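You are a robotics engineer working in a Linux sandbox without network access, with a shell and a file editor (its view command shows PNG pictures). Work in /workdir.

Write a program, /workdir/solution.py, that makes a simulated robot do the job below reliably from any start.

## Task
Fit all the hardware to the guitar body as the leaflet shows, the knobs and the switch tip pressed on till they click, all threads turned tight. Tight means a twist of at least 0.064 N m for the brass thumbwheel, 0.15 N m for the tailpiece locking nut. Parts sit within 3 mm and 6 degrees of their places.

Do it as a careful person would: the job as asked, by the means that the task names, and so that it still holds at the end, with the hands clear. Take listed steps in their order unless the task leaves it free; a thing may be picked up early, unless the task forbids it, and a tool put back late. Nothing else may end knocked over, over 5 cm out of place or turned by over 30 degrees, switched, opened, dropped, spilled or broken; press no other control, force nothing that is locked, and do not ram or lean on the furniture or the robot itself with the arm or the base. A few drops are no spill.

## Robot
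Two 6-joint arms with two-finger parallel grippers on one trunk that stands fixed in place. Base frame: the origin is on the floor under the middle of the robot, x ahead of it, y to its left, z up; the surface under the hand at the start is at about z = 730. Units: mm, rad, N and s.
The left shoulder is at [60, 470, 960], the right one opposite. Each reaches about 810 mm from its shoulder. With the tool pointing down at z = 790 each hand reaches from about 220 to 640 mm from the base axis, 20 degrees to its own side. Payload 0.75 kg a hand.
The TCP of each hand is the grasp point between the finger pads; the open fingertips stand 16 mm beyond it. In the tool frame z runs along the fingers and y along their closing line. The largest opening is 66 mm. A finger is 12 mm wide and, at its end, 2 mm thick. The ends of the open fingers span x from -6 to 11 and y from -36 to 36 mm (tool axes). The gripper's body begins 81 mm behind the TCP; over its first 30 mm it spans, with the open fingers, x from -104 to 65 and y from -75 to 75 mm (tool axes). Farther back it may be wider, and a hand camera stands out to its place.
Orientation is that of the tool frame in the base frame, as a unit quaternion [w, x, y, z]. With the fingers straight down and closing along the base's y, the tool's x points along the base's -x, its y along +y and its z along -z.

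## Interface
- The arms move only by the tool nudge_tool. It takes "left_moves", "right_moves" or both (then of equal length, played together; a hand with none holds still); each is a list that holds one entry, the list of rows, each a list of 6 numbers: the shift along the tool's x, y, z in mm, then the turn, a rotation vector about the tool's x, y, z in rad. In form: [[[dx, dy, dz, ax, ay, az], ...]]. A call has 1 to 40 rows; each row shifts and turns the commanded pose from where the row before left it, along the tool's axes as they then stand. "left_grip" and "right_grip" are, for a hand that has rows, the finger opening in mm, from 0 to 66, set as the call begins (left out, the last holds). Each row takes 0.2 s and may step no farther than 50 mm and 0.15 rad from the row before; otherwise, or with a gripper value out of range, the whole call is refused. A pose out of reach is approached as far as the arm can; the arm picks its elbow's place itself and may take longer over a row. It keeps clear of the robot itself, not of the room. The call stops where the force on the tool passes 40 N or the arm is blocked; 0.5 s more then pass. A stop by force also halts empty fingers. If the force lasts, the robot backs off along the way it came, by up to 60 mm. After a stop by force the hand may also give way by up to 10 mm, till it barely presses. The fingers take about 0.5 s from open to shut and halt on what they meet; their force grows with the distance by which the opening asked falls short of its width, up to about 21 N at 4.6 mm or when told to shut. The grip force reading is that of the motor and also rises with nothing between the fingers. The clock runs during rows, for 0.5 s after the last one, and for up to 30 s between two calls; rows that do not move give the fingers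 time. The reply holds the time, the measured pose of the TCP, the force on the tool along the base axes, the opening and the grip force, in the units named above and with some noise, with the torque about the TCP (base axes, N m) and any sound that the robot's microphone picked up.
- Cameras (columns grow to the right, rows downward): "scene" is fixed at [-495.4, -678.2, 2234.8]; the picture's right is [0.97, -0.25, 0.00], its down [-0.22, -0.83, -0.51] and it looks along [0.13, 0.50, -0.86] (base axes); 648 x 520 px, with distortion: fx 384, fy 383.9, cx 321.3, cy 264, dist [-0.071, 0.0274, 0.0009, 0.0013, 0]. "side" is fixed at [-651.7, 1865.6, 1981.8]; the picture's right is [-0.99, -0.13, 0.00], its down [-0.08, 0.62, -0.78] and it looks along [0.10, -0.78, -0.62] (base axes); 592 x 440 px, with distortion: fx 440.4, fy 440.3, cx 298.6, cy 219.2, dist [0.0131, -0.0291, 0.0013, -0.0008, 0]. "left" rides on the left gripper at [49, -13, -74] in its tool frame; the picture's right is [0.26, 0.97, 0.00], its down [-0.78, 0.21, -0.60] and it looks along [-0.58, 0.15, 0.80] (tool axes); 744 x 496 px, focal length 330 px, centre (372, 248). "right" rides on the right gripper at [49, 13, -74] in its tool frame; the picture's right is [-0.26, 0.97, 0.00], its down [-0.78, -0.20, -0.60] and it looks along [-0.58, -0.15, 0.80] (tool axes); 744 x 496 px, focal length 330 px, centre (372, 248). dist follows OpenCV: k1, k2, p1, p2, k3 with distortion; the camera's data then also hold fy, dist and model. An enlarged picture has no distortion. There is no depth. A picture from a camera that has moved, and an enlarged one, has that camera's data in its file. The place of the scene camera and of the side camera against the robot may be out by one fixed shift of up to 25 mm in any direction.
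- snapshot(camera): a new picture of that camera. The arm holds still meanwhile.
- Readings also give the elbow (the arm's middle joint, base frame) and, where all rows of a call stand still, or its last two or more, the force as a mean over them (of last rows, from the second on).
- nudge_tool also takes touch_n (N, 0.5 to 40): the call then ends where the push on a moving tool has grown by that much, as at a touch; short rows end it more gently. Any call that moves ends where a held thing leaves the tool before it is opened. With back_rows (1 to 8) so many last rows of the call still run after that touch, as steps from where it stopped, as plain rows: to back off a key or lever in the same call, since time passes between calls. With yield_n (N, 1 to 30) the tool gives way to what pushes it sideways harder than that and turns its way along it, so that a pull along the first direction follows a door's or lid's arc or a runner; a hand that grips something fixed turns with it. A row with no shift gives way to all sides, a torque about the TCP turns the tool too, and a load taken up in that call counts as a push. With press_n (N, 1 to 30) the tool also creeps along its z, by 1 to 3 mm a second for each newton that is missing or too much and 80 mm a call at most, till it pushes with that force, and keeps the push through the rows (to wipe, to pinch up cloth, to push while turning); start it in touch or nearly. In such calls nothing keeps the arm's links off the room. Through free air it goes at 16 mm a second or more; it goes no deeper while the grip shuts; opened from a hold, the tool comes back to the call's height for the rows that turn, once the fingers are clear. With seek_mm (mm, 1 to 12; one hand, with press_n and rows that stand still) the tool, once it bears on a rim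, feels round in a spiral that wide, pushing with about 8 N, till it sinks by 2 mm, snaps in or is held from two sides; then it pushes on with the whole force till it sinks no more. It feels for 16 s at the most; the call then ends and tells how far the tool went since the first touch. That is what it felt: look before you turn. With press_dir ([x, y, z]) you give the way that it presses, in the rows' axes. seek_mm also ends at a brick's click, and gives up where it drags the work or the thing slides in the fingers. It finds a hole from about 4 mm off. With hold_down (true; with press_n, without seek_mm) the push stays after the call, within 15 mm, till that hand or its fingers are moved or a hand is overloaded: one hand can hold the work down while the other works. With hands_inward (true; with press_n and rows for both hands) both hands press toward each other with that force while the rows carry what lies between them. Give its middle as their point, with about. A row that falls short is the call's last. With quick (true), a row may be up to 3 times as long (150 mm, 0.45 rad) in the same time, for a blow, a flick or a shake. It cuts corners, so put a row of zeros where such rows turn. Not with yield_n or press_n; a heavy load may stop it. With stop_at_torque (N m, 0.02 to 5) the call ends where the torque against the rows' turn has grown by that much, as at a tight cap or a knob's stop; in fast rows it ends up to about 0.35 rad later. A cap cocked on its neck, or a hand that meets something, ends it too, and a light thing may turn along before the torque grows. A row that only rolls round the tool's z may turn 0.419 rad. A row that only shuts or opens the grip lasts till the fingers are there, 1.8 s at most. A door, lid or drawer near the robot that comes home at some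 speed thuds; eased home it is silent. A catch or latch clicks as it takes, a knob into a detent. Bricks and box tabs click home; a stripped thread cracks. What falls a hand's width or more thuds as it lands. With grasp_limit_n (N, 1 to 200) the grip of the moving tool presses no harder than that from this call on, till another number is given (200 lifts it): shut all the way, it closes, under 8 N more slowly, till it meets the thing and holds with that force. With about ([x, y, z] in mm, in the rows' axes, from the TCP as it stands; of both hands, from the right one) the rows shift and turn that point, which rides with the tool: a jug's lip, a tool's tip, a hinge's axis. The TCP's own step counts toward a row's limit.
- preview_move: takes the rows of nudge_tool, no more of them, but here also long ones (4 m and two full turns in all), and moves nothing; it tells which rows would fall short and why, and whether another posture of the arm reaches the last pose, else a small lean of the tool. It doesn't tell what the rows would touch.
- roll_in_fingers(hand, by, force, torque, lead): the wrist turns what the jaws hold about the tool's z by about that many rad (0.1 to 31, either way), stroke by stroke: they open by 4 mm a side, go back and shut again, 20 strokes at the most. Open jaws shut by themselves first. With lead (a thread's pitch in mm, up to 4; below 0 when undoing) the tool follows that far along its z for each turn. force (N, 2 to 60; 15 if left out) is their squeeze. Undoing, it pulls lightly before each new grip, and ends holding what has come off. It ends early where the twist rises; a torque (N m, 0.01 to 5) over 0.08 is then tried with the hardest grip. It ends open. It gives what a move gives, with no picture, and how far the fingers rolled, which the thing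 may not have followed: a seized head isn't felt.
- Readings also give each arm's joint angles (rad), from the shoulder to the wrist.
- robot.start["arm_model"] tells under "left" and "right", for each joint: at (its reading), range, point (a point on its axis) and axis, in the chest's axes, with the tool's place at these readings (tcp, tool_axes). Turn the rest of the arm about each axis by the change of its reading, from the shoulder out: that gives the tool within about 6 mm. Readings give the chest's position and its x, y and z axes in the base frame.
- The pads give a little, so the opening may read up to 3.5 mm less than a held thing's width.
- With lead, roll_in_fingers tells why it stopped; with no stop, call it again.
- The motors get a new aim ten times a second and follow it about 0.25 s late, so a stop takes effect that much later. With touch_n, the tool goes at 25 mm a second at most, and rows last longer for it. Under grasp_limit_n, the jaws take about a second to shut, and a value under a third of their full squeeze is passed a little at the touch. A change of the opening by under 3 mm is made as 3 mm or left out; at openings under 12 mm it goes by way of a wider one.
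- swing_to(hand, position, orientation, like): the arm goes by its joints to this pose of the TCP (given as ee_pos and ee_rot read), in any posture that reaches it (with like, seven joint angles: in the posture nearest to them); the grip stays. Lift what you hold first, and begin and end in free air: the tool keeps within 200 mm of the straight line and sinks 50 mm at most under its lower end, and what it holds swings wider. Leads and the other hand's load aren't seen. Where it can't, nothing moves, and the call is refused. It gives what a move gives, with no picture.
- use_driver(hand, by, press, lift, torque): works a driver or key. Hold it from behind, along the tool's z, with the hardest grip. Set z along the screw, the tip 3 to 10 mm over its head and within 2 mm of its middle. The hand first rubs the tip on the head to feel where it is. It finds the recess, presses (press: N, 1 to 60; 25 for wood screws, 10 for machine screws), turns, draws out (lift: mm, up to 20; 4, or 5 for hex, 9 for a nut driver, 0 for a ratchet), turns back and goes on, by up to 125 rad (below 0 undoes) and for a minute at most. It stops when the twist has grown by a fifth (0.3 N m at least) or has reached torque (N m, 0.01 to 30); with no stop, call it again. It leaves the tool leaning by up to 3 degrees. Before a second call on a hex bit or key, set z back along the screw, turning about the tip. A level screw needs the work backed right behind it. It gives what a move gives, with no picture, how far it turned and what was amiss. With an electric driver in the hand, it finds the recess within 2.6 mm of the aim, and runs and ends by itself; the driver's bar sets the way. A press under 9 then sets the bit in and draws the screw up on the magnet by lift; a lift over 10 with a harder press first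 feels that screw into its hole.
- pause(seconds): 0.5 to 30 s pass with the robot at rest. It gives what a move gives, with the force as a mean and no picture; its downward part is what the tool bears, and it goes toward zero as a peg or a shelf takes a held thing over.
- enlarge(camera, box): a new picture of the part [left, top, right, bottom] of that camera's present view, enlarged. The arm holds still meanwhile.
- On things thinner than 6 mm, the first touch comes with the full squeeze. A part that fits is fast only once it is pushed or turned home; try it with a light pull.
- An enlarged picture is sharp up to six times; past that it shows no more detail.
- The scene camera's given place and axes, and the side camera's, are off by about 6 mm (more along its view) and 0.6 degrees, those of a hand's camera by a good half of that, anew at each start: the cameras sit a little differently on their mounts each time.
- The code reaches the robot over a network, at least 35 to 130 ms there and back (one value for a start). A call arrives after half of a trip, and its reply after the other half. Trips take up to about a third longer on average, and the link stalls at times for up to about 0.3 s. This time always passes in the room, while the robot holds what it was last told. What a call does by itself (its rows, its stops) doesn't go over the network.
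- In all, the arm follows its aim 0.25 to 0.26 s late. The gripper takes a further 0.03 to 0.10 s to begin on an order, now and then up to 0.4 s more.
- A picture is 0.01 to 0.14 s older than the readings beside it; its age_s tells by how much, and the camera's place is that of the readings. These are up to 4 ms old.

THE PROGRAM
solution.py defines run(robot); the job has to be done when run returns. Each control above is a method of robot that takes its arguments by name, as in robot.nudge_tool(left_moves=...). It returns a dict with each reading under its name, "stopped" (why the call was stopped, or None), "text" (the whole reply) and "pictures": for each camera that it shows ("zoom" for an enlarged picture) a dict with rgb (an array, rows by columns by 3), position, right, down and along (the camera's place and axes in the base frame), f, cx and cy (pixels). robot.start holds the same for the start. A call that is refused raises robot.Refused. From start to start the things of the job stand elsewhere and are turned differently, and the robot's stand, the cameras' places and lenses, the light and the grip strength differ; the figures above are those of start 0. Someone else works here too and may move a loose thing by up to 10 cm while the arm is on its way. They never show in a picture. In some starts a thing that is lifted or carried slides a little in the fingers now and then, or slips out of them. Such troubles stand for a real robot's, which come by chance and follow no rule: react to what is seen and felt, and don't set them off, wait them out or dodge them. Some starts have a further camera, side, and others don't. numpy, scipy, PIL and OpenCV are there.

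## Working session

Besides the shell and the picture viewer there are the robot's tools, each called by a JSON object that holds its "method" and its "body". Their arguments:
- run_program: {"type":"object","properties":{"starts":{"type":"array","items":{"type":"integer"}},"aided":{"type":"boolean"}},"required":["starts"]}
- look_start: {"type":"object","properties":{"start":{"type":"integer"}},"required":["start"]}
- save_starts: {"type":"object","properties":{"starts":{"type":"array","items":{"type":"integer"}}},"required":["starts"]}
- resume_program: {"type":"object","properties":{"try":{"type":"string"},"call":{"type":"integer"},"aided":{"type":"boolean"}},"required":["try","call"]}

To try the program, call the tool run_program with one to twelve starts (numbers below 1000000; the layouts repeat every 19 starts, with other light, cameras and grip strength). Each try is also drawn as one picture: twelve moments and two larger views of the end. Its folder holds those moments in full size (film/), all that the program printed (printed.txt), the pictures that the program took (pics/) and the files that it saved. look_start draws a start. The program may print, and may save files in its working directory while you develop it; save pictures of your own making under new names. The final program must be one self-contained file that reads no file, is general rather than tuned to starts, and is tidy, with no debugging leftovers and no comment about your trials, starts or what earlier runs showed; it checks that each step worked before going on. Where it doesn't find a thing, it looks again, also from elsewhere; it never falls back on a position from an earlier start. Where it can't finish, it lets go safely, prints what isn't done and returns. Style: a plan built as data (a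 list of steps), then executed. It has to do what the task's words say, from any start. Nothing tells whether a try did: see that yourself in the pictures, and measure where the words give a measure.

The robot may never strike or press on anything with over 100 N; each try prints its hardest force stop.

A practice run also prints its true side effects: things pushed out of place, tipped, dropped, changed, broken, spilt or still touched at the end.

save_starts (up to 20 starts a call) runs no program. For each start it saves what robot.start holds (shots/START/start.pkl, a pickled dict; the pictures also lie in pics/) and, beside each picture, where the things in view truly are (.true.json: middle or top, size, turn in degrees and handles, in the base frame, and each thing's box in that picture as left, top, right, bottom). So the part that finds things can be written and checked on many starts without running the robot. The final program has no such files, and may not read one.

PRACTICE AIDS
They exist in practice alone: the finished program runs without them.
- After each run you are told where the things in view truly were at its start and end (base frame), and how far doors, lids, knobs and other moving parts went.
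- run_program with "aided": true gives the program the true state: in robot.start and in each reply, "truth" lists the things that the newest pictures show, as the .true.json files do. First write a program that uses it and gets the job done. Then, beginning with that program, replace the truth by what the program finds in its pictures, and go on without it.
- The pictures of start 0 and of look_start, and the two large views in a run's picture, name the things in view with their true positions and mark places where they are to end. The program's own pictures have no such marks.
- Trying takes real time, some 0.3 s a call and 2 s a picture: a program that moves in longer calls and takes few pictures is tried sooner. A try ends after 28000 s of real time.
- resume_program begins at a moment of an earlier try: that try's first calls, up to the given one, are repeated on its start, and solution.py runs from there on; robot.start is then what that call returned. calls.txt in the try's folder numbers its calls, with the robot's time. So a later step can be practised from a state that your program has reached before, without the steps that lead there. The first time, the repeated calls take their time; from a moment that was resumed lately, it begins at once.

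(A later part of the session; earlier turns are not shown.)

```bash
cd /workdir; cat src/h_find.py src/i_grasp.py
```

```text
# ----------------------------------------------------------------------------
# Recognising loose parts in pictures.
# ----------------------------------------------------------------------------
CELL = 1.25
HOLE = 0.07     # contrast by which a hole shows
ON_SIDE = about_axis(1, np.pi / 2)
LEANS = np.array([np.eye(3)] + [rot(heading(a * np.pi / 6) * t * DEG) for t in range(4, 45, 4) for a in np.arange(12.0)])


def fixtures():
    """Where things are that pass for small parts: pins, rests, and the edges of guitar and bench."""
    found = np.ones(MAP_SIZE, np.float32)
    paint(found, np.array([(-197, -485), (LEAFLET_X - 20, -485), (LEAFLET_X - 20, 480), (-197, 480)]), 0)
    for xy in POSTS + STUDS + VOLUME_POTS + TONE_POTS + [SWITCH] + PEGS:
        paint(found, circle((*xy, 0), 7), 1)
    for x, y, length, width in BARS:
        paint(found, rounded_box(length + 16, width + 16, 1)[0] + (x, y, 0), 1)
    for point in binding(400)[0]:
        paint(found, circle(point, 4), 1)
    return found


FIXTURES = fixtures()


def settled(kind, middle, axes, ground):
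    """The pose, with about these axes, in which a part with its middle over this place lies lowest."""
    axes = LEANS @ axes
    skin = (kind.skin - kind.middle) @ np.swapaxes(axes, 1, 2)
    level = (height_at(ground, skin + middle) - skin[..., 2]).max(1)
    best = int((level + 0.6 * (np.arange(len(level)) > 0)).argmin())
    return pose(np.r_[middle[:2], level[best]] - axes[best] @ kind.middle, axes[best])


def fit_part(views, kind, T, ground, reaches):
    """Fits a resting part to the views. It is free to lean where the ground under it isn't flat."""
    middle = apply(T, kind.middle)
    uneven = np.ptp(height_at(ground, apply(T, kind.skin))) > 1
    lean = 0.1 if uneven else 0.01
    masks = [behind_guitar(view) if middle[2] < FLOOR else view.hidden for view in views]
    fit = fit_edges(views, kind.edges, T, [4, 4, 2 if uneven else 0.7, lean, lean, 0.25], reaches, masks, middle)
    return Part(kind, fit.T, merit=(fit.support + fit.worst) / 2 * min(1.0, 0.6 + 0.6 * fit.seen))


def behind_guitar(view):
    mask, outline = view.hidden.copy(), np.c_[BINDING, np.full(len(BINDING), TOP)]
    if view.depth(outline).min() > 5:
        cv2.fillPoly(mask, [np.clip(view.project(outline), -2e4, 2e4).round().astype(np.int32)], 1)
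    return mask


def colours(views, points, normals):
    """The colours of points of a surface, in each view that faces them."""
    found = [np.zeros((0, 3))]
    for view in views:
        uv = view.project(points)
        found.append(view.sample(uv[None])[0][view.sees(uv) & ((unit(view.T[:3, 3] - points) * normals).sum(1) > 0.2)])
    return np.vstack(found)


def shade(views, part):
    """Whether a knob is white or black: its top may glare, so the darker of its skin tells."""
    kind, R = part.kind, part.T[:3, :3]
    wall = colours(views, apply(part.T, kind.points + kind.middle), kind.normals @ R.T)
    top = colours(views, apply(part.T, 0.7 * kind.points + 2 * kind.middle), R[:, 2])
    dark = min([np.median(c.mean(1)) for c in (wall, top) if len(c) > 5], default=128)
    return "black" if dark < 72 else "white"


def overlap(a, b, margin=0):
    """How much two parts cover each other from above, as a share of the smaller."""
    boxes = [apply(p.T, p.kind.corners + margin * np.tile(p.kind.normals, (2, 1))) for p in (a, b)]
    boxes = [cv2.convexHull(box[:, :2].astype(np.float32)) for box in boxes]
    return cv2.intersectConvexConvex(*boxes)[0] / min(cv2.contourArea(box) for box in boxes)


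# -- From afar: matching outlines from above

def doubled(x, y):
    """Directions as unit vectors of twice their angle, so that opposite ones are alike."""
    return unit(np.stack([(x * x - y * y).sum(-1), (2 * x * y).sum(-1)], -1))


def edge_map(view, level):
    """The picture's edges as if they lay at this level, seen from above; and the map's corner."""
    eye = view.T[:3, 3]
    low = np.maximum(eye[:2] - (eye[2] - level), (-250, -510))
    high = np.minimum(eye[:2] + (eye[2] - level), (LEAFLET_X, 510))
    x, y = np.meshgrid(*[np.arange(a, max(b, a + 160), CELL) for a, b in zip(low, high)], indexing="ij")
    uv = view.project(np.dstack([x, y, np.full_like(x, level)]))
    seen = view.sees(uv.reshape(-1, 2), behind_guitar(view) if level < FLOOR else None, 5).reshape(x.shape)
    across, along = np.gradient(view.sample(uv), axis=(0, 1))
    size = np.sqrt((across ** 2 + along ** 2).sum(-1))
    found = doubled(across, along) * (np.clip((size - 3) / 9, 0, 1) * seen)[..., None]
    return cv2.GaussianBlur(found.astype(np.float32), (0, 0), 0.8), np.r_[low, level]


def outlines(kind):
    """The ways a part may lie: its yaws, its axes, its outline from above, and the height of that."""
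    yield range(0, 180, 180 if kind.round else 6), np.eye(3), np.vstack([kind.ring, kind.marks]), kind.height
    if kind in CAPS:
        yield range(0, 180, 20), ON_SIDE, rim(kind.height, kind.width, 1.0, (0, 0, 0), step=1.2), kind.width / 2


def guesses(view, found, corner, kind, ground):
    """Poses at which a part's outline matches an edge map best."""
    eye, half = view.T[:3, 3], int(kind.length * 0.62 / CELL) + 3
    for yaws, face, outline, height in outlines(kind):
        scale = (eye[2] - corner[2]) / (eye[2] - corner[2] + 8 - height)
        yaws, scores = about_axis(2, np.array(yaws) * DEG), []
        for yaw in yaws:
            E = moved(outline, pose(R=yaw))
            pattern = np.zeros((2 * half + 1, 2 * half + 1, 2), np.float32)
            np.add.at(pattern, tuple(np.round(E[:, :2] * scale / CELL).astype(int).T + half),
                      doubled(E[:, 6:7], E[:, 7:8]) / len(E))
            scores.append(cv2.matchTemplate(found, pattern, cv2.TM_CCORR))
        best, which = np.max(scores, axis=0), np.argmax(scores, axis=0)
        peaks = np.argwhere((best == cv2.dilate(best, np.ones((9, 9)))) & (best > 0.26))
        for i, j in sorted(peaks, key=lambda p: -best[tuple(p)])[:24 if kind.round else 3]:
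            place = corner + CELL * np.array([i + half, j + half, 0])
            axes, above, middle = yaws[which[i, j]] @ face, kind.middle * (face is not ON_SIDE), place
            for _ in range(2):
                T = settled(kind, middle, axes, ground)
                top = apply(T, kind.middle + above)[2]
                middle = eye + (place - eye) * (top - eye[2]) / (place[2] - eye[2]) - T[:3, :3] @ above
            if abs(top - corner[2]) < 24:
                yield settled(kind, middle, axes, ground)


def recognise(views, bench, known=(), levels=(8,)):
    """The parts that these views show besides the known ones. Large ones come first, and hide small ones."""
    ground, parts = bench.heights(loose=False), list(known)
    maps = [(view, *edge_map(view, level)) for view in views for level in levels]
    for kinds, least in (([SURROUND, PICKUP, TAILPIECE, BRIDGE], 0.5), ([SHIM], 0.5), ([KNOB, WHEEL, NUT, TIP], 0.25)):
        tried, fitted = [], []
        for (view, found, corner), kind in product(maps, kinds):
            for T in guesses(view, found, corner, kind, ground):
                guess = Part(kind, T)
                if any(overlap(guess, p) > 0.4 for p in parts if norm(p.middle - guess.middle) < 70) or any(
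                        p.kind is kind and norm(p.middle - guess.middle) < 2 and abs(p.T[:3, 2] @ T[:3, 2]) > 0.98
                        and abs(p.T[:3, 0] @ T[:3, 0]) > 0.98 for p in tried):
                    continue
                tried.append(guess)
                near = [v for v in views if v is view or (v.sees(v.project([guess.middle]))[0]
                                                          and unit(v.T[:3, 3] - guess.middle)[2] > 0.65)]
                part = fit_part(near, kind, T, ground, (6, 4, 2))
                if 0.15 < part.merit < 0.5 and len(near) > 1:
                    part.merit = max(part.merit, 0.75 * fit_part([view], kind, part.T, ground, (3, 2)).merit)
                if part.merit > least and not is_false(near, part):
                    part.colour = shade(near, part) if kind is KNOB else ""
                    fitted.append(part)
        for part in sorted(fitted, key=rank, reverse=True):
            if all(overlap(part, p) < 0.25 for p in parts):
                parts.append(part)
    return parts[len(known):]


def is_false(views, part):
    """Whether a supposed part has the colour of something else, or is something fixed to the bench."""
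    kind = part.kind
    inside = colours(views, apply(part.T, kind.points * (0.93 if kind is SURROUND else 0.55) + 2 * kind.middle
                                  if abs(part.T[2, 2]) > 0.7 else kind.middle + 0.3 * kind.points), EZ)
    if not len(inside):
        return True
    red, green, blue = inside.T / (inside.mean(1) + 20)
    teal, warm = np.mean((green + blue) / 2 - red > 0.23) > 0.6, np.median(red - blue) > 0.31
    if kind is WHEEL and (hole_signs(views, part)[1] or 0) < HOLE:
        return True
    mirrors = kind in (NUT, BRIDGE, TAILPIECE) and part.merit > 0.55
    return (not mirrors and (teal or kind in CAPS and warm)) or (kind in CAPS and height_at(FIXTURES, part.middle) > 0)


def rank(part):
    """Of two readings of one thing, the one that explains more edges is the likelier."""
    return part.merit + 0.004 * part.kind.width + 0.15 * (part.kind is WHEEL)


# -- From near: trying every way a small part may lie at a place

def slid(views, kind, T, reach):
    """Pose T, slid over the ground to where the part's edges match the views best, and how well."""
    ticks = np.arange(-reach, reach + 0.1, 0.75)
    shifts, score = np.array(list(product(ticks, ticks, [0]))), 0
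    for view in views:
        eye = apply(inverse(T), view.T[:3, 3])
        E = moved(kind.edges(eye, 0.6), T)
        E = E[::len(E) // 60 + 1]
        normal = in_picture(view, E)[1] * 0.55 * view.f / norm(eye)
        uv = view.project(E[:, :3] + shifts[:, None])
        slope = view.sample(uv + normal) - view.sample(uv - normal)
        seen = view.sees(uv.reshape(-1, 2)).reshape(uv.shape[:2])
        score = score + np.where(seen, np.minimum(strength(slope, E[None, :, 9:12]), 24) / 24, 0.3).mean(1) / len(views)
    return shifted(T, shifts[score.argmax()]), score.max()


def identify(views, middle, ground):
    """The small part that close views show near a place."""
    starts = []
    for kind in (KNOB, WHEEL, NUT, TIP):
        ways = [np.eye(3)] + [about_axis(2, a * DEG) @ ON_SIDE for a in range(0, 180, 15) if kind in CAPS]
        poses = [settled(kind, middle, axes, ground) for axes in ways]
        for out in heading(np.arange(6) * np.pi / 3):
            T = settled(kind, middle + 4 * out, np.eye(3), ground)
            poses += [T] * all(norm(gap(T, other)[2:] * (0.03, 1, 1, 0)) > 0.1 for other in poses)
        found = sorted((slid(views, kind, T, 6) for T in poses), key=lambda pair: -pair[1])
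        for T, _ in found[:3]:
            axes = np.eye(3) if T[2, 2] > 0.6 else about_axis(2, np.arctan2(T[1, 2], T[0, 2])) @ ON_SIDE
            starts += [(kind, T), (kind, settled(kind, apply(T, kind.middle), axes, ground))]
    parts = [fit_part(views, kind, T, ground, (8, 5, 3, 2)) for kind, T in starts]
    part = max((p for p in parts if p.kind is not WHEEL or not is_false(views, p)), key=rank)
    part.colour = shade(views, part) if part.kind is KNOB else ""
    return part


def hole_signs(views, part):
    """For a cap's lower and upper end: how much its middle stands out as a hole; None if not seen."""
    kind, signs = part.kind, []
    out = heading(np.arange(24) * np.pi / 12)
    for z, way in ((0, -1), (kind.height, 1)):
        best = None
        for view in views:
            facing = way * unit(view.T[:3, 3] - part.middle) @ part.T[:3, 2]
            inner, outer = (colours([view], apply(part.T, out * r + z * EZ), way * part.T[:3, 2])
                            for r in (0.6 * kind.bore, kind.bore + 1.3))
            if facing > 0.33 and min(len(inner), len(outer)) > 12:
                face = np.median(outer, axis=0)
                best = max(best or 0, np.percentile(np.linalg.norm(inner - face, axis=1), 60) / (norm(face) + 40))
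        signs.append(best)
    return signs


def orient(views, part):
    """Turns a cap's pose over if its hole is seen at the other end. Tells whether an end was seen."""
    lower, upper = hole_signs(views, part)
    if part.kind in CAPS and (HOLE if lower is None else lower) < (HOLE if upper is None else upper):
        part.T = part.T @ pose(part.kind.height * EZ, about_axis(0, np.pi))
    part.oriented = (lower, upper) != (None, None)
    return part.oriented


# ----------------------------------------------------------------------------
# Planning how to hold a part, and where to set it down if one hold won't bring it home.
# ----------------------------------------------------------------------------
HOVER = 32.0            # a hand takes its last look from this far above a part
GAPS = (16, 10, 6)      # how much wider than a part the fingers open, as there is room
MOVE_COST = 2.0
NOTCH = 7.5 * DEG       # a stroke goes in such steps


def side_hold(tilt, low):
    """The tool's pose on an upright part, with the fingers' lowest corner this far up its side."""
    R = pointing(0, tilt)
    anchor = R @ (PAD_X + 3.9 * np.tanh(tilt / 0.5), 0, FINGER_END)
    lowest = min((R @ (PAD_X + 4.9 * s, 0, FINGER_END))[2] for s in PAIR)
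    return pose((-anchor[0], 0, low - lowest), R)


def cap_hold(kind, tilt, depth):
    """The tool's pose on a cap, from any side, with the fingers' ends this far past its middle."""
    R = pointing(0, tilt)
    return pose(kind.middle + np.cos(tilt) * EZ - R @ (PAD_X, 0, FINGER_END - depth), R)


def holds(kind):
    """The ways to hold a part, as poses of the tool in its frame, and what each costs."""
    if kind in CAPS:
        found = [(cap_hold(kind, a * DEG, depth), cost)
                 for a in range(-180, 180, 5) for depth, cost in ((3.5, 0), (1.5, 0.3))]
    else:
        found = [(side_hold(a * DEG, kind.low), 0) for a in range(-50, 51, 5)]
    return map(np.array, zip(*found))


def spins(kind):
    """The turns about its upright axis that leave a part as it is."""
    return poses_of(np.zeros(3), about_axis(2, np.arange(0, 360, 15 if kind.round else 180) * DEG))


def squared(kind, T, across):
    """A round part's pose, spun about its axis so that its y points across."""
    x = cross(across, T[:3, 2])
    if not kind.round or norm(x) < 0.03:
        return T
    return pose(T[:3, 3], np.c_[unit(x), cross(T[:3, 2], unit(x)), T[:3, 2]])


def short_of(value, wanted):
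    return np.maximum(wanted - value, 0)


class Space:
    """The room that the things on the bench leave to a hand that works on a part."""

    def __init__(self, bench, part, width=None):
        self.width = part.kind.width if width is None else width
        self.ground = bench.heights(part)
        self.near, self.far = widened(self.ground, 1), widened(self.ground, 13)

    def clearance(self, poses, points, heights):
        points = carried(poses, points)
        return (points[..., 2] - height_at(heights, points)).min(-1)

    def finger_costs(self, poses):
        """For each gap, what it costs to bring the fingers to these poses and to open them so."""
        costs, clear = [], self.clearance(poses, finger_points(self.width), self.near)
        for k, extra in enumerate(GAPS[::-1]):
            clear = np.minimum(clear, self.clearance(poses, finger_points(self.width + extra), self.near))
            costs.append(np.where(clear > -2, 1.5 * short_of(clear, 0.6), np.inf) + (0.9, 0.3, 0)[k])
        return np.array(costs[::-1])

    def opening(self, T):
        return self.width + GAPS[self.finger_costs(T).argmin()]

    def costs(self, arm, poses):
        """How awkward these poses of the tool are for an arm; infinite where it can't take them."""
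        shape, poses = poses.shape[:-2], poses.reshape(-1, 4, 4)
        costs = np.full(len(poses), np.inf)
        index = np.flatnonzero((abs(poses[:, 2, 1]) < 0.5) & (poses[:, 2, 2] < -0.55))
        room = np.minimum(arm.room(poses[index]), arm.room(pose(HOVER * EZ) @ poses[index]))
        index, room = index[room > -0.1], room[room > -0.1]
        body = self.clearance(poses[index], BODY_POINTS, self.far)
        index, room, body = index[body > 1], room[body > 1], body[body > 1]
        R = poses[index, :3, :3]
        costs[index] = (self.finger_costs(poses[index]).min(0) + 1.5 * short_of(room, 0.25) + 20 * short_of(room, 0)
                        + 0.03 * short_of(body, 20) + 0.3 * short_of(body, 7) + 10 * R[:, 2, 1] ** 2
                        + 2.2 * (1 + R[:, 2, 2]) + 0.4 * (1 + R[:, 2] @ arm.mount[:3, 2]))
        return costs.reshape(shape)

    def stages(self, kind):
        """Poses in which a part can be set down on the guitar or the board, and what each costs."""
        free = sum(cv2.distanceTransform((self.ground == z).astype(np.uint8), cv2.DIST_L2, 3) for z in (0, TOP))
        ways = [about_axis(2, a * DEG) for a in range(0, 180, 180 if kind.round else 15)]
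        ways += [about_axis(2, a * DEG) @ ON_SIDE for a in range(0, 360, 20) if kind in CAPS]
        found = []
        while (room := free.max() - kind.width / 2) > (12 if kind.round else 2):
            cell = np.unravel_index(free.argmax(), free.shape)
            place = np.r_[MAP_CORNER + cell, self.ground[cell]]
            paint(free, circle(place, 45 if kind.round else 22), 0)
            for R in ways:
                lies = R[2, 2] < 0.5
                T = pose(place + lies * (EZ * kind.width / 2 - R @ kind.middle), R)
                under, beside = (height_at(self.ground, apply(T, p)) - place[2]
                                 for p in (0.75 * kind.points, kind.points + 6 * kind.normals))
                if not under.any() and beside.max() <= 0:
                    found.append((T, 0.3 * lies + 0.02 * (1 + lies) * short_of(room, 25)))
        return found


def best_stop(arm, space, stops, costs):
    """The cheapest of these poses for the part that an arm holds, spun as suits it best; and its index."""
    poses = stops[:, None] @ spins(arm.held.kind)
    total = space.costs(arm, poses @ inverse(arm.held.T)) + costs[:, None]
    best = np.unravel_index(total.argmin(), total.shape)
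    if np.isinf(total[best]):
        raise Trouble(f"the {arm.held.kind.name} can't be put down as it is held")
    return poses[best], best[0]


class Route:
    """The cheapest way for a part from where it lies to its seat: which arm takes it first, and how."""

    def __init__(self, arms, bench, part, seat):
        self.kind, self.space = part.kind, Space(bench, part)
        self.plan(arms, part, [(seat, 0)])
        if self.cost > 2 * MOVE_COST + 0.5:
            self.plan(arms, part, [(seat, 0)] + self.space.stages(part.kind))
        if np.isinf(self.cost):
            raise Trouble(f"no hand can bring the {part.kind.name} at {part.middle.round()} to its place")

    def plan(self, arms, part, stops):
        stops, stop_costs = map(np.array, zip(*stops))
        ways, way_costs = holds(self.kind)
        ways = spins(self.kind) @ ways[:, None]
        costs = np.array([[self.space.costs(arm, T @ ways).min(1) for arm in arms] for T in stops])
        self.stops, self.rest = stops, np.r_[0, np.full(len(stops) - 1, np.inf)]
        for _ in range(4):
            onward = (costs + self.rest[:, None, None]).min(0) + way_costs + MOVE_COST
            self.rest[1:] = ((costs + onward).min((1, 2)) + stop_costs)[1:]
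        # A long part at the end of the reach may be taken with the pads a little askew to its sides.
        skews = np.array([0] if self.kind.round else range(-12, 13, 2)) * DEG
        start = squared(self.kind, part.T, cross(EZ, part.T[:3, 2]))
        start = np.array([turned(start, a * start[:3, 0], part.middle) @ ways for a in skews])
        total = (np.array([self.space.costs(arm, start) for arm in arms]) + onward[:, None, :, None]
                 + (1.5 * (skews != 0) + 12 * abs(skews))[:, None, None])
        first = np.unravel_index(total.argmin(), total.shape)
        self.cost, self.arm, self.tool = total[first], arms[first[0]], start[first[1:]]

    def next_stop(self):
        """Where the part that is now held goes: its pose there, and whether that is its seat."""
        T, index = best_stop(self.arm, self.space, self.stops, self.rest)
        return T, index == 0


def stroke(arms, space, part, lows):
    """The arm and the tool's poses, in order, of the longest sweep that turns a part down its thread."""
    turns = poses_of(np.zeros(3), about_axis(2, -np.arange(0, 4 * np.pi, NOTCH)))
    best = 0, None, None
    for arm, tilt, low in product(arms, range(-35, 46, 5), lows):
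        poses = pose(part.T[:3, 3]) @ turns @ side_hold(tilt * DEG, low)
        costs, q = space.costs(arm, poses), arm.joints_for(poses)
        fine = ((costs < 3) & (arm.chain.room(q) > 0.02) & (space.finger_costs(poses)[:2].min(0) < 1)
                & (abs(q - np.roll(q, 1, axis=0)).max(1) < 0.35))
        ends = np.flatnonzero(np.diff(np.r_[0, fine, 0]))
        for first, last in ends.reshape(-1, 2):
            worth = min(last - first, 30) ** 0.5 / (1 + costs[first:last].mean() + 0.2 * (low - lows[0]))
            if last - first > 4 and worth + 1e-3 * (last - first) > best[0]:
                best = worth + 1e-3 * (last - first), arm, poses[first:last]
    if best[1] is None:
        raise Trouble(f"no hand can turn the {part.kind.name}")
    return best[1:]
```

```bash
cd /workdir; cat src/j_handle.py src/k_job.py
```

```text
# ----------------------------------------------------------------------------
# Taking parts up, and putting them down, on or in.
# ----------------------------------------------------------------------------
PAD = np.array([PAD_X, 0, FINGER_END])
PECKS = [np.zeros(3)] * 4 + [r * heading(np.array(a * np.pi / 3)) for r in (1.3, 2.4) for a in (0, 3, 1, 4, 2, 5)]


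class Lost(Trouble):
    """A part isn't where it was thought to be."""


def reach(arm, T, about=PAD, within=(1.6, 0.8), grip=None):
    """Moves to pose T, and goes again while the readings show it off sideways or in height."""
    for _ in range(4):
        arm.move(T, 5, about, grip=grip)
        miss = apply(arm.tool, about) - apply(T, about)
        if norm(miss[:2]) < within[0] and abs(miss[2]) < within[1]:
            break
    return miss


def descend(arm, T, up=EZ):
    """Brings the open fingers down round a part to pose T, in steps, so as not to bear on anything."""
    height = (apply(arm.tool, PAD) - apply(T, PAD)) @ up
    for h in np.linspace(height, 3, int(max(height + 3, 0) / 9) + 1)[1:]:
        arm.move(shifted(T, h * up), 6, PAD, learn=0.1)
        if (apply(arm.tool, PAD) - apply(T, PAD)) @ up > h + 5:
            raise Trouble("the fingers meet something on their way down")
    if reach(arm, T)[2] > 3.5:
        raise Trouble("the fingers don't get down")


def hover(arm, T, height=HOVER, grip=None):
    T = shifted(T, height * EZ)
    travel(arm, T, grip)
    arm.move(T)


def zoom_on(arm, bench, part):
    look(arm, bench)
    return close_up(arm, apply(inverse(arm.tool) @ part.T, part.kind.corners))


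def grips(arm, kind):
    return -3.6 < arm.opening - kind.width < 3


def pick(route, bench, part):
    """Takes a part up as planned. Tells False if it lies so differently that a new plan is needed."""
    arm, kind = route.arm, part.kind
    hover(arm, route.tool, grip=66)
    zoom = zoom_on(arm, bench, part)
    seen = fit_part([zoom], kind, slid([zoom], kind, part.T, 6)[0], bench.heights(part, loose=False), (10, 6, 4, 3, 2))
    if seen.merit < 0.3 or is_false([zoom], seen):
        raise Lost(f"the {kind.name} isn't at {part.middle.round()}")
    shift = seen.middle - part.middle
    turn = turn_onto(part.T[:3, 2], seen.T[:3, 2]) if kind.round else gap(part.T, seen.T)[3:]
    T = shifted(turned(route.tool, turn, part.middle), shift)
    part.T = seen.T
    if kind in CAPS and not part.oriented and orient([zoom], part) and part.T is not seen.T:
        return False
    if norm(shift) > 6 or norm(turn) > 0.2 or np.isinf(route.space.costs(arm, T)):
        return False
    up = unit(EZ - T[2, 1] * T[:3, 1])
    reach(arm, shifted(T, (kind.height + 6) * up), within=(2.5, 4), grip=route.space.opening(T))
    descend(arm, T, up)
    arm.grip(0)
    if not grips(arm, kind):
        raise Lost(f"the fingers shut on {arm.opening} mm, not on the {kind.name}")
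    bench.parts.remove(part)
    part.T = squared(kind, inverse(arm.tool) @ part.T, EY)
    part.T[1, 3] -= part.middle[1]
    arm.held = part
    arm.move(shifted(arm.tool, 22 * up), 5)
    check_hold(arm)
    return True


def check_hold(arm):
    """Sees how the held part lies between the fingers."""
    part, kind = arm.held, arm.held.kind
    if not grips(arm, kind):
        raise Trouble(f"the {kind.name} has left the fingers")
    zoom = close_up(arm, apply(part.T, kind.corners))
    zoom.T = arm.mount
    askew = 0.015 + norm(part.T[1, [0, 2]])
    fits = []
    for slide, pitch in [(0 * EZ, 0)] + list(product((0 * EZ, 4 * EZ, 4 * EX, -4 * EX), (-0.2, 0, 0.2))):
        T = shifted(turned(part.T, pitch * EY, PAD - 3 * EZ), slide)
        fits.append(fit_edges([zoom], kind.edges, T, [2, 0.7, 2, askew, 0.08, askew], (16, 10, 6, 4, 3, 2),
                              about=apply(T, kind.middle)))
        if fits[0].support > 0.7:
            break
    fit = max(fits, key=lambda f: f.support + 0.05 * (f is fits[0]))
    if fit.support > 0.35:
        part.T = squared(kind, fit.T, EY)
    return zoom, fit


def held_at(arm):
    return arm.tool @ arm.held.T


def bring(arm, T, step, learn=0.2):
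    """Moves the held part to pose T."""
    arm.move(T @ inverse(arm.held.T), step, arm.held.T[:3, 3], learn=learn)


def at_height(T, z):
    return shifted(T, (z - T[2, 3]) * EZ)


def lower(arm, T, beyond):
    """Lowers the held part toward pose T and a little beyond, till it bears on something."""
    goal = held_at(arm)[2, 3]
    while goal > T[2, 3] - beyond and held_at(arm)[2, 3] - goal < 3:
        goal = max(goal - 4, T[2, 3] - beyond)
        bring(arm, at_height(T, goal), 2, learn=0)


def let_go(arm, bench):
    part, arm.held = arm.held, None
    part.T = arm.tool @ part.T
    bench.parts.append(part)
    arm.ease()
    arm.grip(Space(bench, part).opening(arm.tool))
    arm.move(shifted(arm.tool, HOVER * EZ), 6)


def set_down(arm, bench, T):
    part = arm.held
    hover(arm, T @ inverse(part.T), 14)
    look(arm, bench)
    check_hold(arm)
    bring(arm, shifted(T, 4 * EZ), 4)
    lower(arm, T, 2)
    let_go(arm, bench)
    part.T = shifted(T, (part.middle - apply(T, part.kind.middle)) * (1, 1, 0))


def insert(arm, bench, T, entry):
    """Pecks with the held part at the height where it meets its place, till it slips on or in."""
    part, mouth = arm.held, at_height(T, entry)
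    hover(arm, mouth @ inverse(part.T), 10)
    for k, aside in enumerate(PECKS):
        if k % 2 == 0:
            look(arm, bench)
            check_hold(arm)
        bring(arm, shifted(mouth, aside + 3 * EZ), 4)
        bring(arm, shifted(mouth, aside - 3.2 * EZ), 2, learn=0)
        if held_at(arm)[2, 3] < entry - 1.2:
            bring(arm, shifted(mouth, -4 * EZ), 2, learn=0)
            check_hold(arm)
            if apply(held_at(arm), part.kind.points)[:, 2].max() < entry - 1.0:
                return
        bring(arm, shifted(mouth, 8 * EZ), 6, learn=0.1)
    raise Trouble(f"the {part.kind.name} doesn't go into its place")


# ----------------------------------------------------------------------------
# The job.
# ----------------------------------------------------------------------------
@dataclass
class Step:
    kind: Kind
    place: tuple
    entry: float        # heights of the part's underside: where it meets its place,
    loose: float        # where it is let go,
    seat: float         # and where it ends
    fasten: str
    colour: str = ""
    twist: float = 0.0  # N m
    pitch: float = 0.0

    def __str__(self):
        return f"{self.colour} {self.kind.name} at {self.place}".strip()


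PLAN = [
    *[Step(WHEEL, xy, 62.5, 48.7, 43.5, "screw", twist=0.064, pitch=0.78) for xy in POSTS],
    Step(BRIDGE, (0, 48), 62.5, 49.5, 49.5, "lay"),
    *[Step(SHIM, xy, TOP, 38.5, FLOOR, "sink") for xy in CAVITIES],
    *[Step(PICKUP, xy, TOP, 33.5, 33.5, "lay") for xy in CAVITIES],
    *[Step(SURROUND, xy, 53.0, TOP, TOP, "lay") for xy in CAVITIES],
    Step(TAILPIECE, (0, 102), 64.0, 45.0, 45.0, "lay"),
    *[Step(NUT, xy, 64.0, 62.0, 57.0, "screw", twist=0.15, pitch=0.75) for xy in STUDS],
    *[Step(KNOB, xy, 54.0, 45.9, 44.5, "click", "white") for xy in VOLUME_POTS],
    *[Step(KNOB, xy, 54.0, 45.9, 44.5, "click", "black") for xy in TONE_POTS],
    Step(TIP, SWITCH, 59.0, 49.0, 47.5, "click"),
]

EVERYWHERE = grid(-195, 195, -480, 480, 30)
ENDS = np.array([xy for xy in grid(-195, 165, -450, 450, 30)
                 if height_at(BARE, xy) < FLOOR and not -200 < xy[1] < 0])


class Job:
    def __init__(self, robot, plan):
        self.robot, self.left_to_do, self.bench = robot, list(plan), Bench()
        self.arms = [Arm(robot, side) for side in ("left", "right")]
        self.arm = None             # the one at work; the other is parked
        self.last_seen = None       # where a part went missing

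    def use(self, arm):
        if self.arm not in (arm, None):
            park(self.arm)
        self.arm = arm
        if not arm.awake:
            wake(arm, self.bench)
        return arm

    def begin(self):
        for arm in self.arms:
            arm.calibrate_mount(self.robot.start["pictures"][arm.side])
            arm.swing(parked(arm))

    # -- Finding the parts

    def missing(self):
        needed = Counter((step.kind, step.colour) for step in self.left_to_do)
        return needed - Counter((p.kind, p.colour) for p in self.bench.parts if not p.fitted)

    def take_stock(self):
        """Looks, ever farther, till every part that is still needed is known."""
        rounds = [(ENDS, 230), (EVERYWHERE, 230), (EVERYWHERE, 170)]
        if self.last_seen is not None:
            rounds.insert(0, (EVERYWHERE[np.linalg.norm(EVERYWHERE - self.last_seen[:2], axis=1) < 125], 210))
        for places, distance in rounds:
            for arm in sorted(self.arms, key=lambda a: a is not self.arm):
                mine = places[(places[:, 1] > -60) == (arm.side == "left")]
                if len(mine) and self.missing():
                    self.search(self.use(arm), mine, distance)
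        self.last_seen = None

    def search(self, arm, places, distance):
        levels = (8, 50) if height_at(BARE, places).max() > FLOOR else (8,)
        found = recognise(tour(arm, self.bench, places, distance), self.bench, self.bench.parts, levels)
        doubtful = []
        for part in sorted(found, key=lambda p: -p.merit):
            if part.merit > 0.58 and (part.kind, part.colour) in self.missing():
                self.bench.parts.append(part)
            elif part.kind.round and not any(overlap(part, p, 8) for p in self.bench.parts if not p.kind.round):
                doubtful.append(part)
        for part in doubtful[:6]:
            if arm.side == "left" and any(kind.round for kind, _ in self.missing()) or part.merit > 0.45:
                with suppress(Lost):
                    part = self.inspect(part)
                    if (part.kind, part.colour) in self.missing():
                        self.bench.parts.append(part)

    def inspect(self, part):
        """Looks at a small part closely from two sides: what it is, how it lies, and where its hole is."""
        arm = self.use(self.arms[int(part.middle[1] < -60)])
        for attempt in range(2):
            axis = unit(part.T[:3, 2] * (1, 1, 0))
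            ways = (axis, -axis) if abs(part.T[2, 2]) < 0.6 else heading(np.array([0.6, 2.6]) + attempt)
            views = [peer(arm, self.bench, part.middle, 25, 0.85 * way - EZ) for way in ways]
            part = identify(views, part.middle, self.bench.heights(loose=False))
            if part.merit > 0.3 and not is_false(views, part) and orient(views, part):
                return part
        raise Lost(f"no part is to be seen at {part.middle.round()}")

    def part_for(self, step):
        self.take_stock()
        parts = [p for p in self.bench.parts if (p.kind, p.colour) == (step.kind, step.colour) and not p.fitted]
        if not parts:
            raise Trouble(f"no {step.kind.name} is to be found")
        return min(parts, key=lambda p: norm(p.middle[:2] - step.place))

    # -- Fitting one part

    def seat_of(self, step):
        """A surround goes where its pickup is; all else where the leaflet says."""
        for part in self.bench.parts:
            if step.kind is SURROUND and part.kind is PICKUP and part.fitted and norm(part.T[:2, 3] - step.place) < 3:
                return pose((*part.T[:2, 3], step.seat), about_axis(2, np.arctan2(part.T[1, 0], part.T[0, 0])))
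        return pose((*step.place, step.seat))

    def carry(self, step, part):
        """Brings a part onto its place, by way of other places where one hold won't do."""
        for _ in range(7):
            if part.kind in CAPS and not part.oriented and abs(part.T[2, 2]) < 0.6:
                seen = self.inspect(part)
                part.kind, part.T, part.colour, part.oriented = seen.kind, seen.T, seen.colour, True
                if (part.kind, part.colour) != (step.kind, step.colour):
                    raise Trouble(f"that is a {part.kind.name}")
            route = Route(self.arms, self.bench, part, at_height(self.seat_of(step), step.loose))
            arm = self.use(route.arm)
            if pick(route, self.bench, part):
                T, home = route.next_stop()
                if home:
                    insert(arm, self.bench, T, step.entry)
                    lower(arm, T, 2.5)
                    return
                set_down(arm, self.bench, T)
        raise Trouble(f"the {part.kind.name} doesn't get to its place")

    def fit(self, step):
        part = self.part_for(step)
        try:
            if norm(part.T[:2, 3] - step.place) > 2.5 or part.T[2, 3] > step.entry - 1:
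                self.carry(step, part)
            getattr(self, step.fasten)(step, part)
        except Lost:
            self.last_seen = part.middle
            self.bench.parts.remove(part)
            raise
        part.fitted = True

    def measure(self, step, part):
        """Sees how a part sits on its place. Tells whether it is home."""
        arm, seat = self.arm, self.seat_of(step)
        arm.grip(66)
        zoom = zoom_on(arm, self.bench, part)
        part.T = seat @ min(spins(part.kind), key=lambda S: norm(gap(seat @ S, part.T)[3:])) if not part.kind.round else seat
        fits = [fit_edges([zoom], part.kind.edges, at_height(part.T, z), [0.7, 0.7, 2, 0.04, 0.04, 0.03], (16, 10, 6, 4, 3, 2))
                for z in (step.seat, step.loose + 2)]
        fit = max(fits, key=lambda f: f.support)
        if fit.support < 0.35:
            raise Lost(f"the {step} isn't to be seen there")
        off, part.T = gap(part.T, fit.T), fit.T
        self.dev = zoom, fit, off
        return norm(off[:2]) < 2.2 and abs(off[2]) < 1.5 and norm(off[3:5]) < 4 * DEG

    def tamp(self, part, point, force):
        """Presses on a point with the tips of the shut fingers. Gives the height at which they rest."""
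        space = Space(self.bench, part, width=0)
        poses = pose(point) @ spins(KNOB) @ np.array([side_hold(a * DEG, 0) for a in range(-40, 46, 5)])[:, None]
        costs = np.array([space.costs(arm, poses) + 0.3 * (arm is not self.arm) for arm in self.arms])
        best = np.unravel_index(costs.argmin(), costs.shape)
        if np.isinf(costs[best]):
            raise Trouble(f"no hand can press on the {part.kind.name}")
        arm, T = self.use(self.arms[best[0]]), poses[best[1:]]
        tip = apply(inverse(T), point)
        hover(arm, T, 20, grip=0)
        look(arm, self.bench)
        reach(arm, shifted(T, 4 * EZ), tip, (1.0, 2))
        for depth in (-1, -3):
            arm.move(shifted(T, depth * EZ), 2, tip, learn=0)
        arm.press(force, tip)
        height = apply(arm.tool, tip)[2]
        arm.ease()
        arm.move(shifted(T, HOVER * EZ), 8)
        return height

    def lay(self, step, part):
        if self.arm.held:
            self.arm.press(3, part.T[:3, 3])
            let_go(self.arm, self.bench)
        for _ in range(3):
            if self.measure(step, part):
                return
            kind = part.kind
            top = apply(part.T, kind.points * (0.9 if kind is SURROUND else 0.6) + (kind.height + kind.crown) * EZ)
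            self.tamp(part, top[top[:, 2].argmax()], 8)
        raise Trouble(f"the {step} doesn't lie flat")

    def sink(self, step, part):
        """The fingers don't fit in the cavity: the part is let down into it and then pressed flat."""
        if self.arm.held:
            let_go(self.arm, self.bench)
        part.T, top = self.seat_of(step), step.seat + part.kind.height
        for x in (0, 20, -20, 0):
            height = self.tamp(part, np.r_[step.place, top] + x * EX, 6) - top
            if height < -2:
                raise Lost(f"the {step} isn't there")
            if height < 1.3 and x == 0:
                return
        raise Trouble(f"the {step} doesn't lie flat")

    def click(self, step, part):
        arm = self.arm
        for force in (10, 15, 20) * bool(arm.held):
            arm.press(force, part.T[:3, 3])
            if arm.clicks:
                break
        if arm.held:
            let_go(arm, self.bench)
        for force in (24, 32):
            if not any(arm.clicks for arm in self.arms):
                self.tamp(part, np.r_[step.place, step.loose + part.kind.height], force)
        if not self.measure(step, part) or not any(arm.clicks for arm in self.arms):
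            raise Trouble(f"the {step} doesn't click home")

    def gauge(self, step, z):
        """Looks how high a part stands on its thread, where it is thought to be at height z."""
        view = look(self.arm, self.bench)
        fits = [fit_edges([view], step.kind.edges, pose((*step.place, h)), [0.3, 0.3, 3, 0.01, 0.01, 0.01], (6, 4, 3, 2))
                for h in (z, z + 3, z - 3)]
        fit = max(fits, key=lambda f: f.support + 0.05 * (f is fits[0]))
        self.dev = view, fit
        return max(fit.T[2, 3], step.seat) if fit.support > 0.45 else z

    def screw(self, step, part):
        """Turns a part down stroke by stroke, till it is on its seat and resists the twist asked for."""
        if self.arm.held:
            self.arm.press(3, part.T[:3, 3])
            let_go(self.arm, self.bench)
        part.T = self.seat_of(step)
        space = Space(self.bench, part)
        arm, poses = stroke(self.arms, space, part, (0,) if part.kind is WHEEL else (2, 4.8))
        wide, z = min(space.opening(T) for T in poses), step.loose

        def at(T, height):
            return shifted(T, (max(height, step.seat) - step.seat) * EZ)

        hover(self.use(arm), at(poses[0], z), 14, grip=wide)
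        z, turns, unseen, stops = self.gauge(step, z), 0, 0, 0
        while stops < 2:
            if turns > 12 or (stops and z > step.seat + 1.5):
                raise Trouble(f"the {step} doesn't screw down")
            descend(arm, at(poses[0], z - 0.5))
            arm.grip(0)
            if not grips(arm, part.kind):
                raise Trouble(f"the fingers shut on {arm.opening} mm, not on the {step}")
            if stops:
                sweep = [blend(poses[0], poses[4], k / 12) for k in range(1, 13)]
                twist = step.twist + 0.05
            else:
                sweep, twist = poses[1:], 0.08
            path = [at(T, z - 0.5 - step.pitch * (k + 1) * NOTCH / (2 * np.pi)) for k, T in enumerate(sweep)]
            stopped = bool(arm.follow(arm.joints_for(path), learn=0, stop_at_torque=twist))
            k = int(np.argmin([norm(gap(arm.tool, T)[3:]) for T in poses]))
            turn = k * NOTCH / (2 * np.pi)
            z, turns, unseen = z - step.pitch * turn, turns + turn + 0.05, unseen + turn
            stops = (stops + 1) * stopped
            self.devstroke(arm, stopped, k, turns, z, step)
            arm.ease(grip=wide)
            arm.follow(arm.joints_for([at(T, z + 1.5) for T in poses[k::-1]]), learn=0)
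            if stopped or unseen > 1.3:
                z, unseen = self.gauge(step, z), 0
        self.devprobe(arm, poses, at, z, wide)
        arm.move(shifted(arm.tool, HOVER * EZ), 6)
        if not self.measure(step, part):
            raise Trouble(f"the {step} doesn't screw down")

    # -- The whole

    def recover(self):
        """Puts down what the hand still holds, and brings the hand clear."""
        arm = self.arm
        if arm.held and grips(arm, arm.held.kind):
            space = Space(self.bench, arm.held)
            stops, costs = map(np.array, zip(*space.stages(arm.held.kind)))
            set_down(arm, self.bench, best_stop(arm, space, stops, costs)[0])
        elif arm.held:
            arm.held, self.last_seen = None, arm.tool[:3, 3]
        arm.grip(min(arm.opening + 10, 66))
        rise(arm)

    def work(self):
        self.begin()
        while self.left_to_do:
            step = self.left_to_do[0]
            for arm in self.arms:
                arm.clicks = 0
            for _ in range(6):
                try:
                    self.fit(step)
                    break
                except Trouble as trouble:
                    print(f"{step}: {trouble}")
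                    with suppress(Trouble):
                        self.recover()
            else:
                break
            self.left_to_do.pop(0)
        park(self.arm)


def run(robot):
    job = Job(robot, PLAN)
    job.work()
    for step in job.left_to_do:
        print("not done:", step)
```

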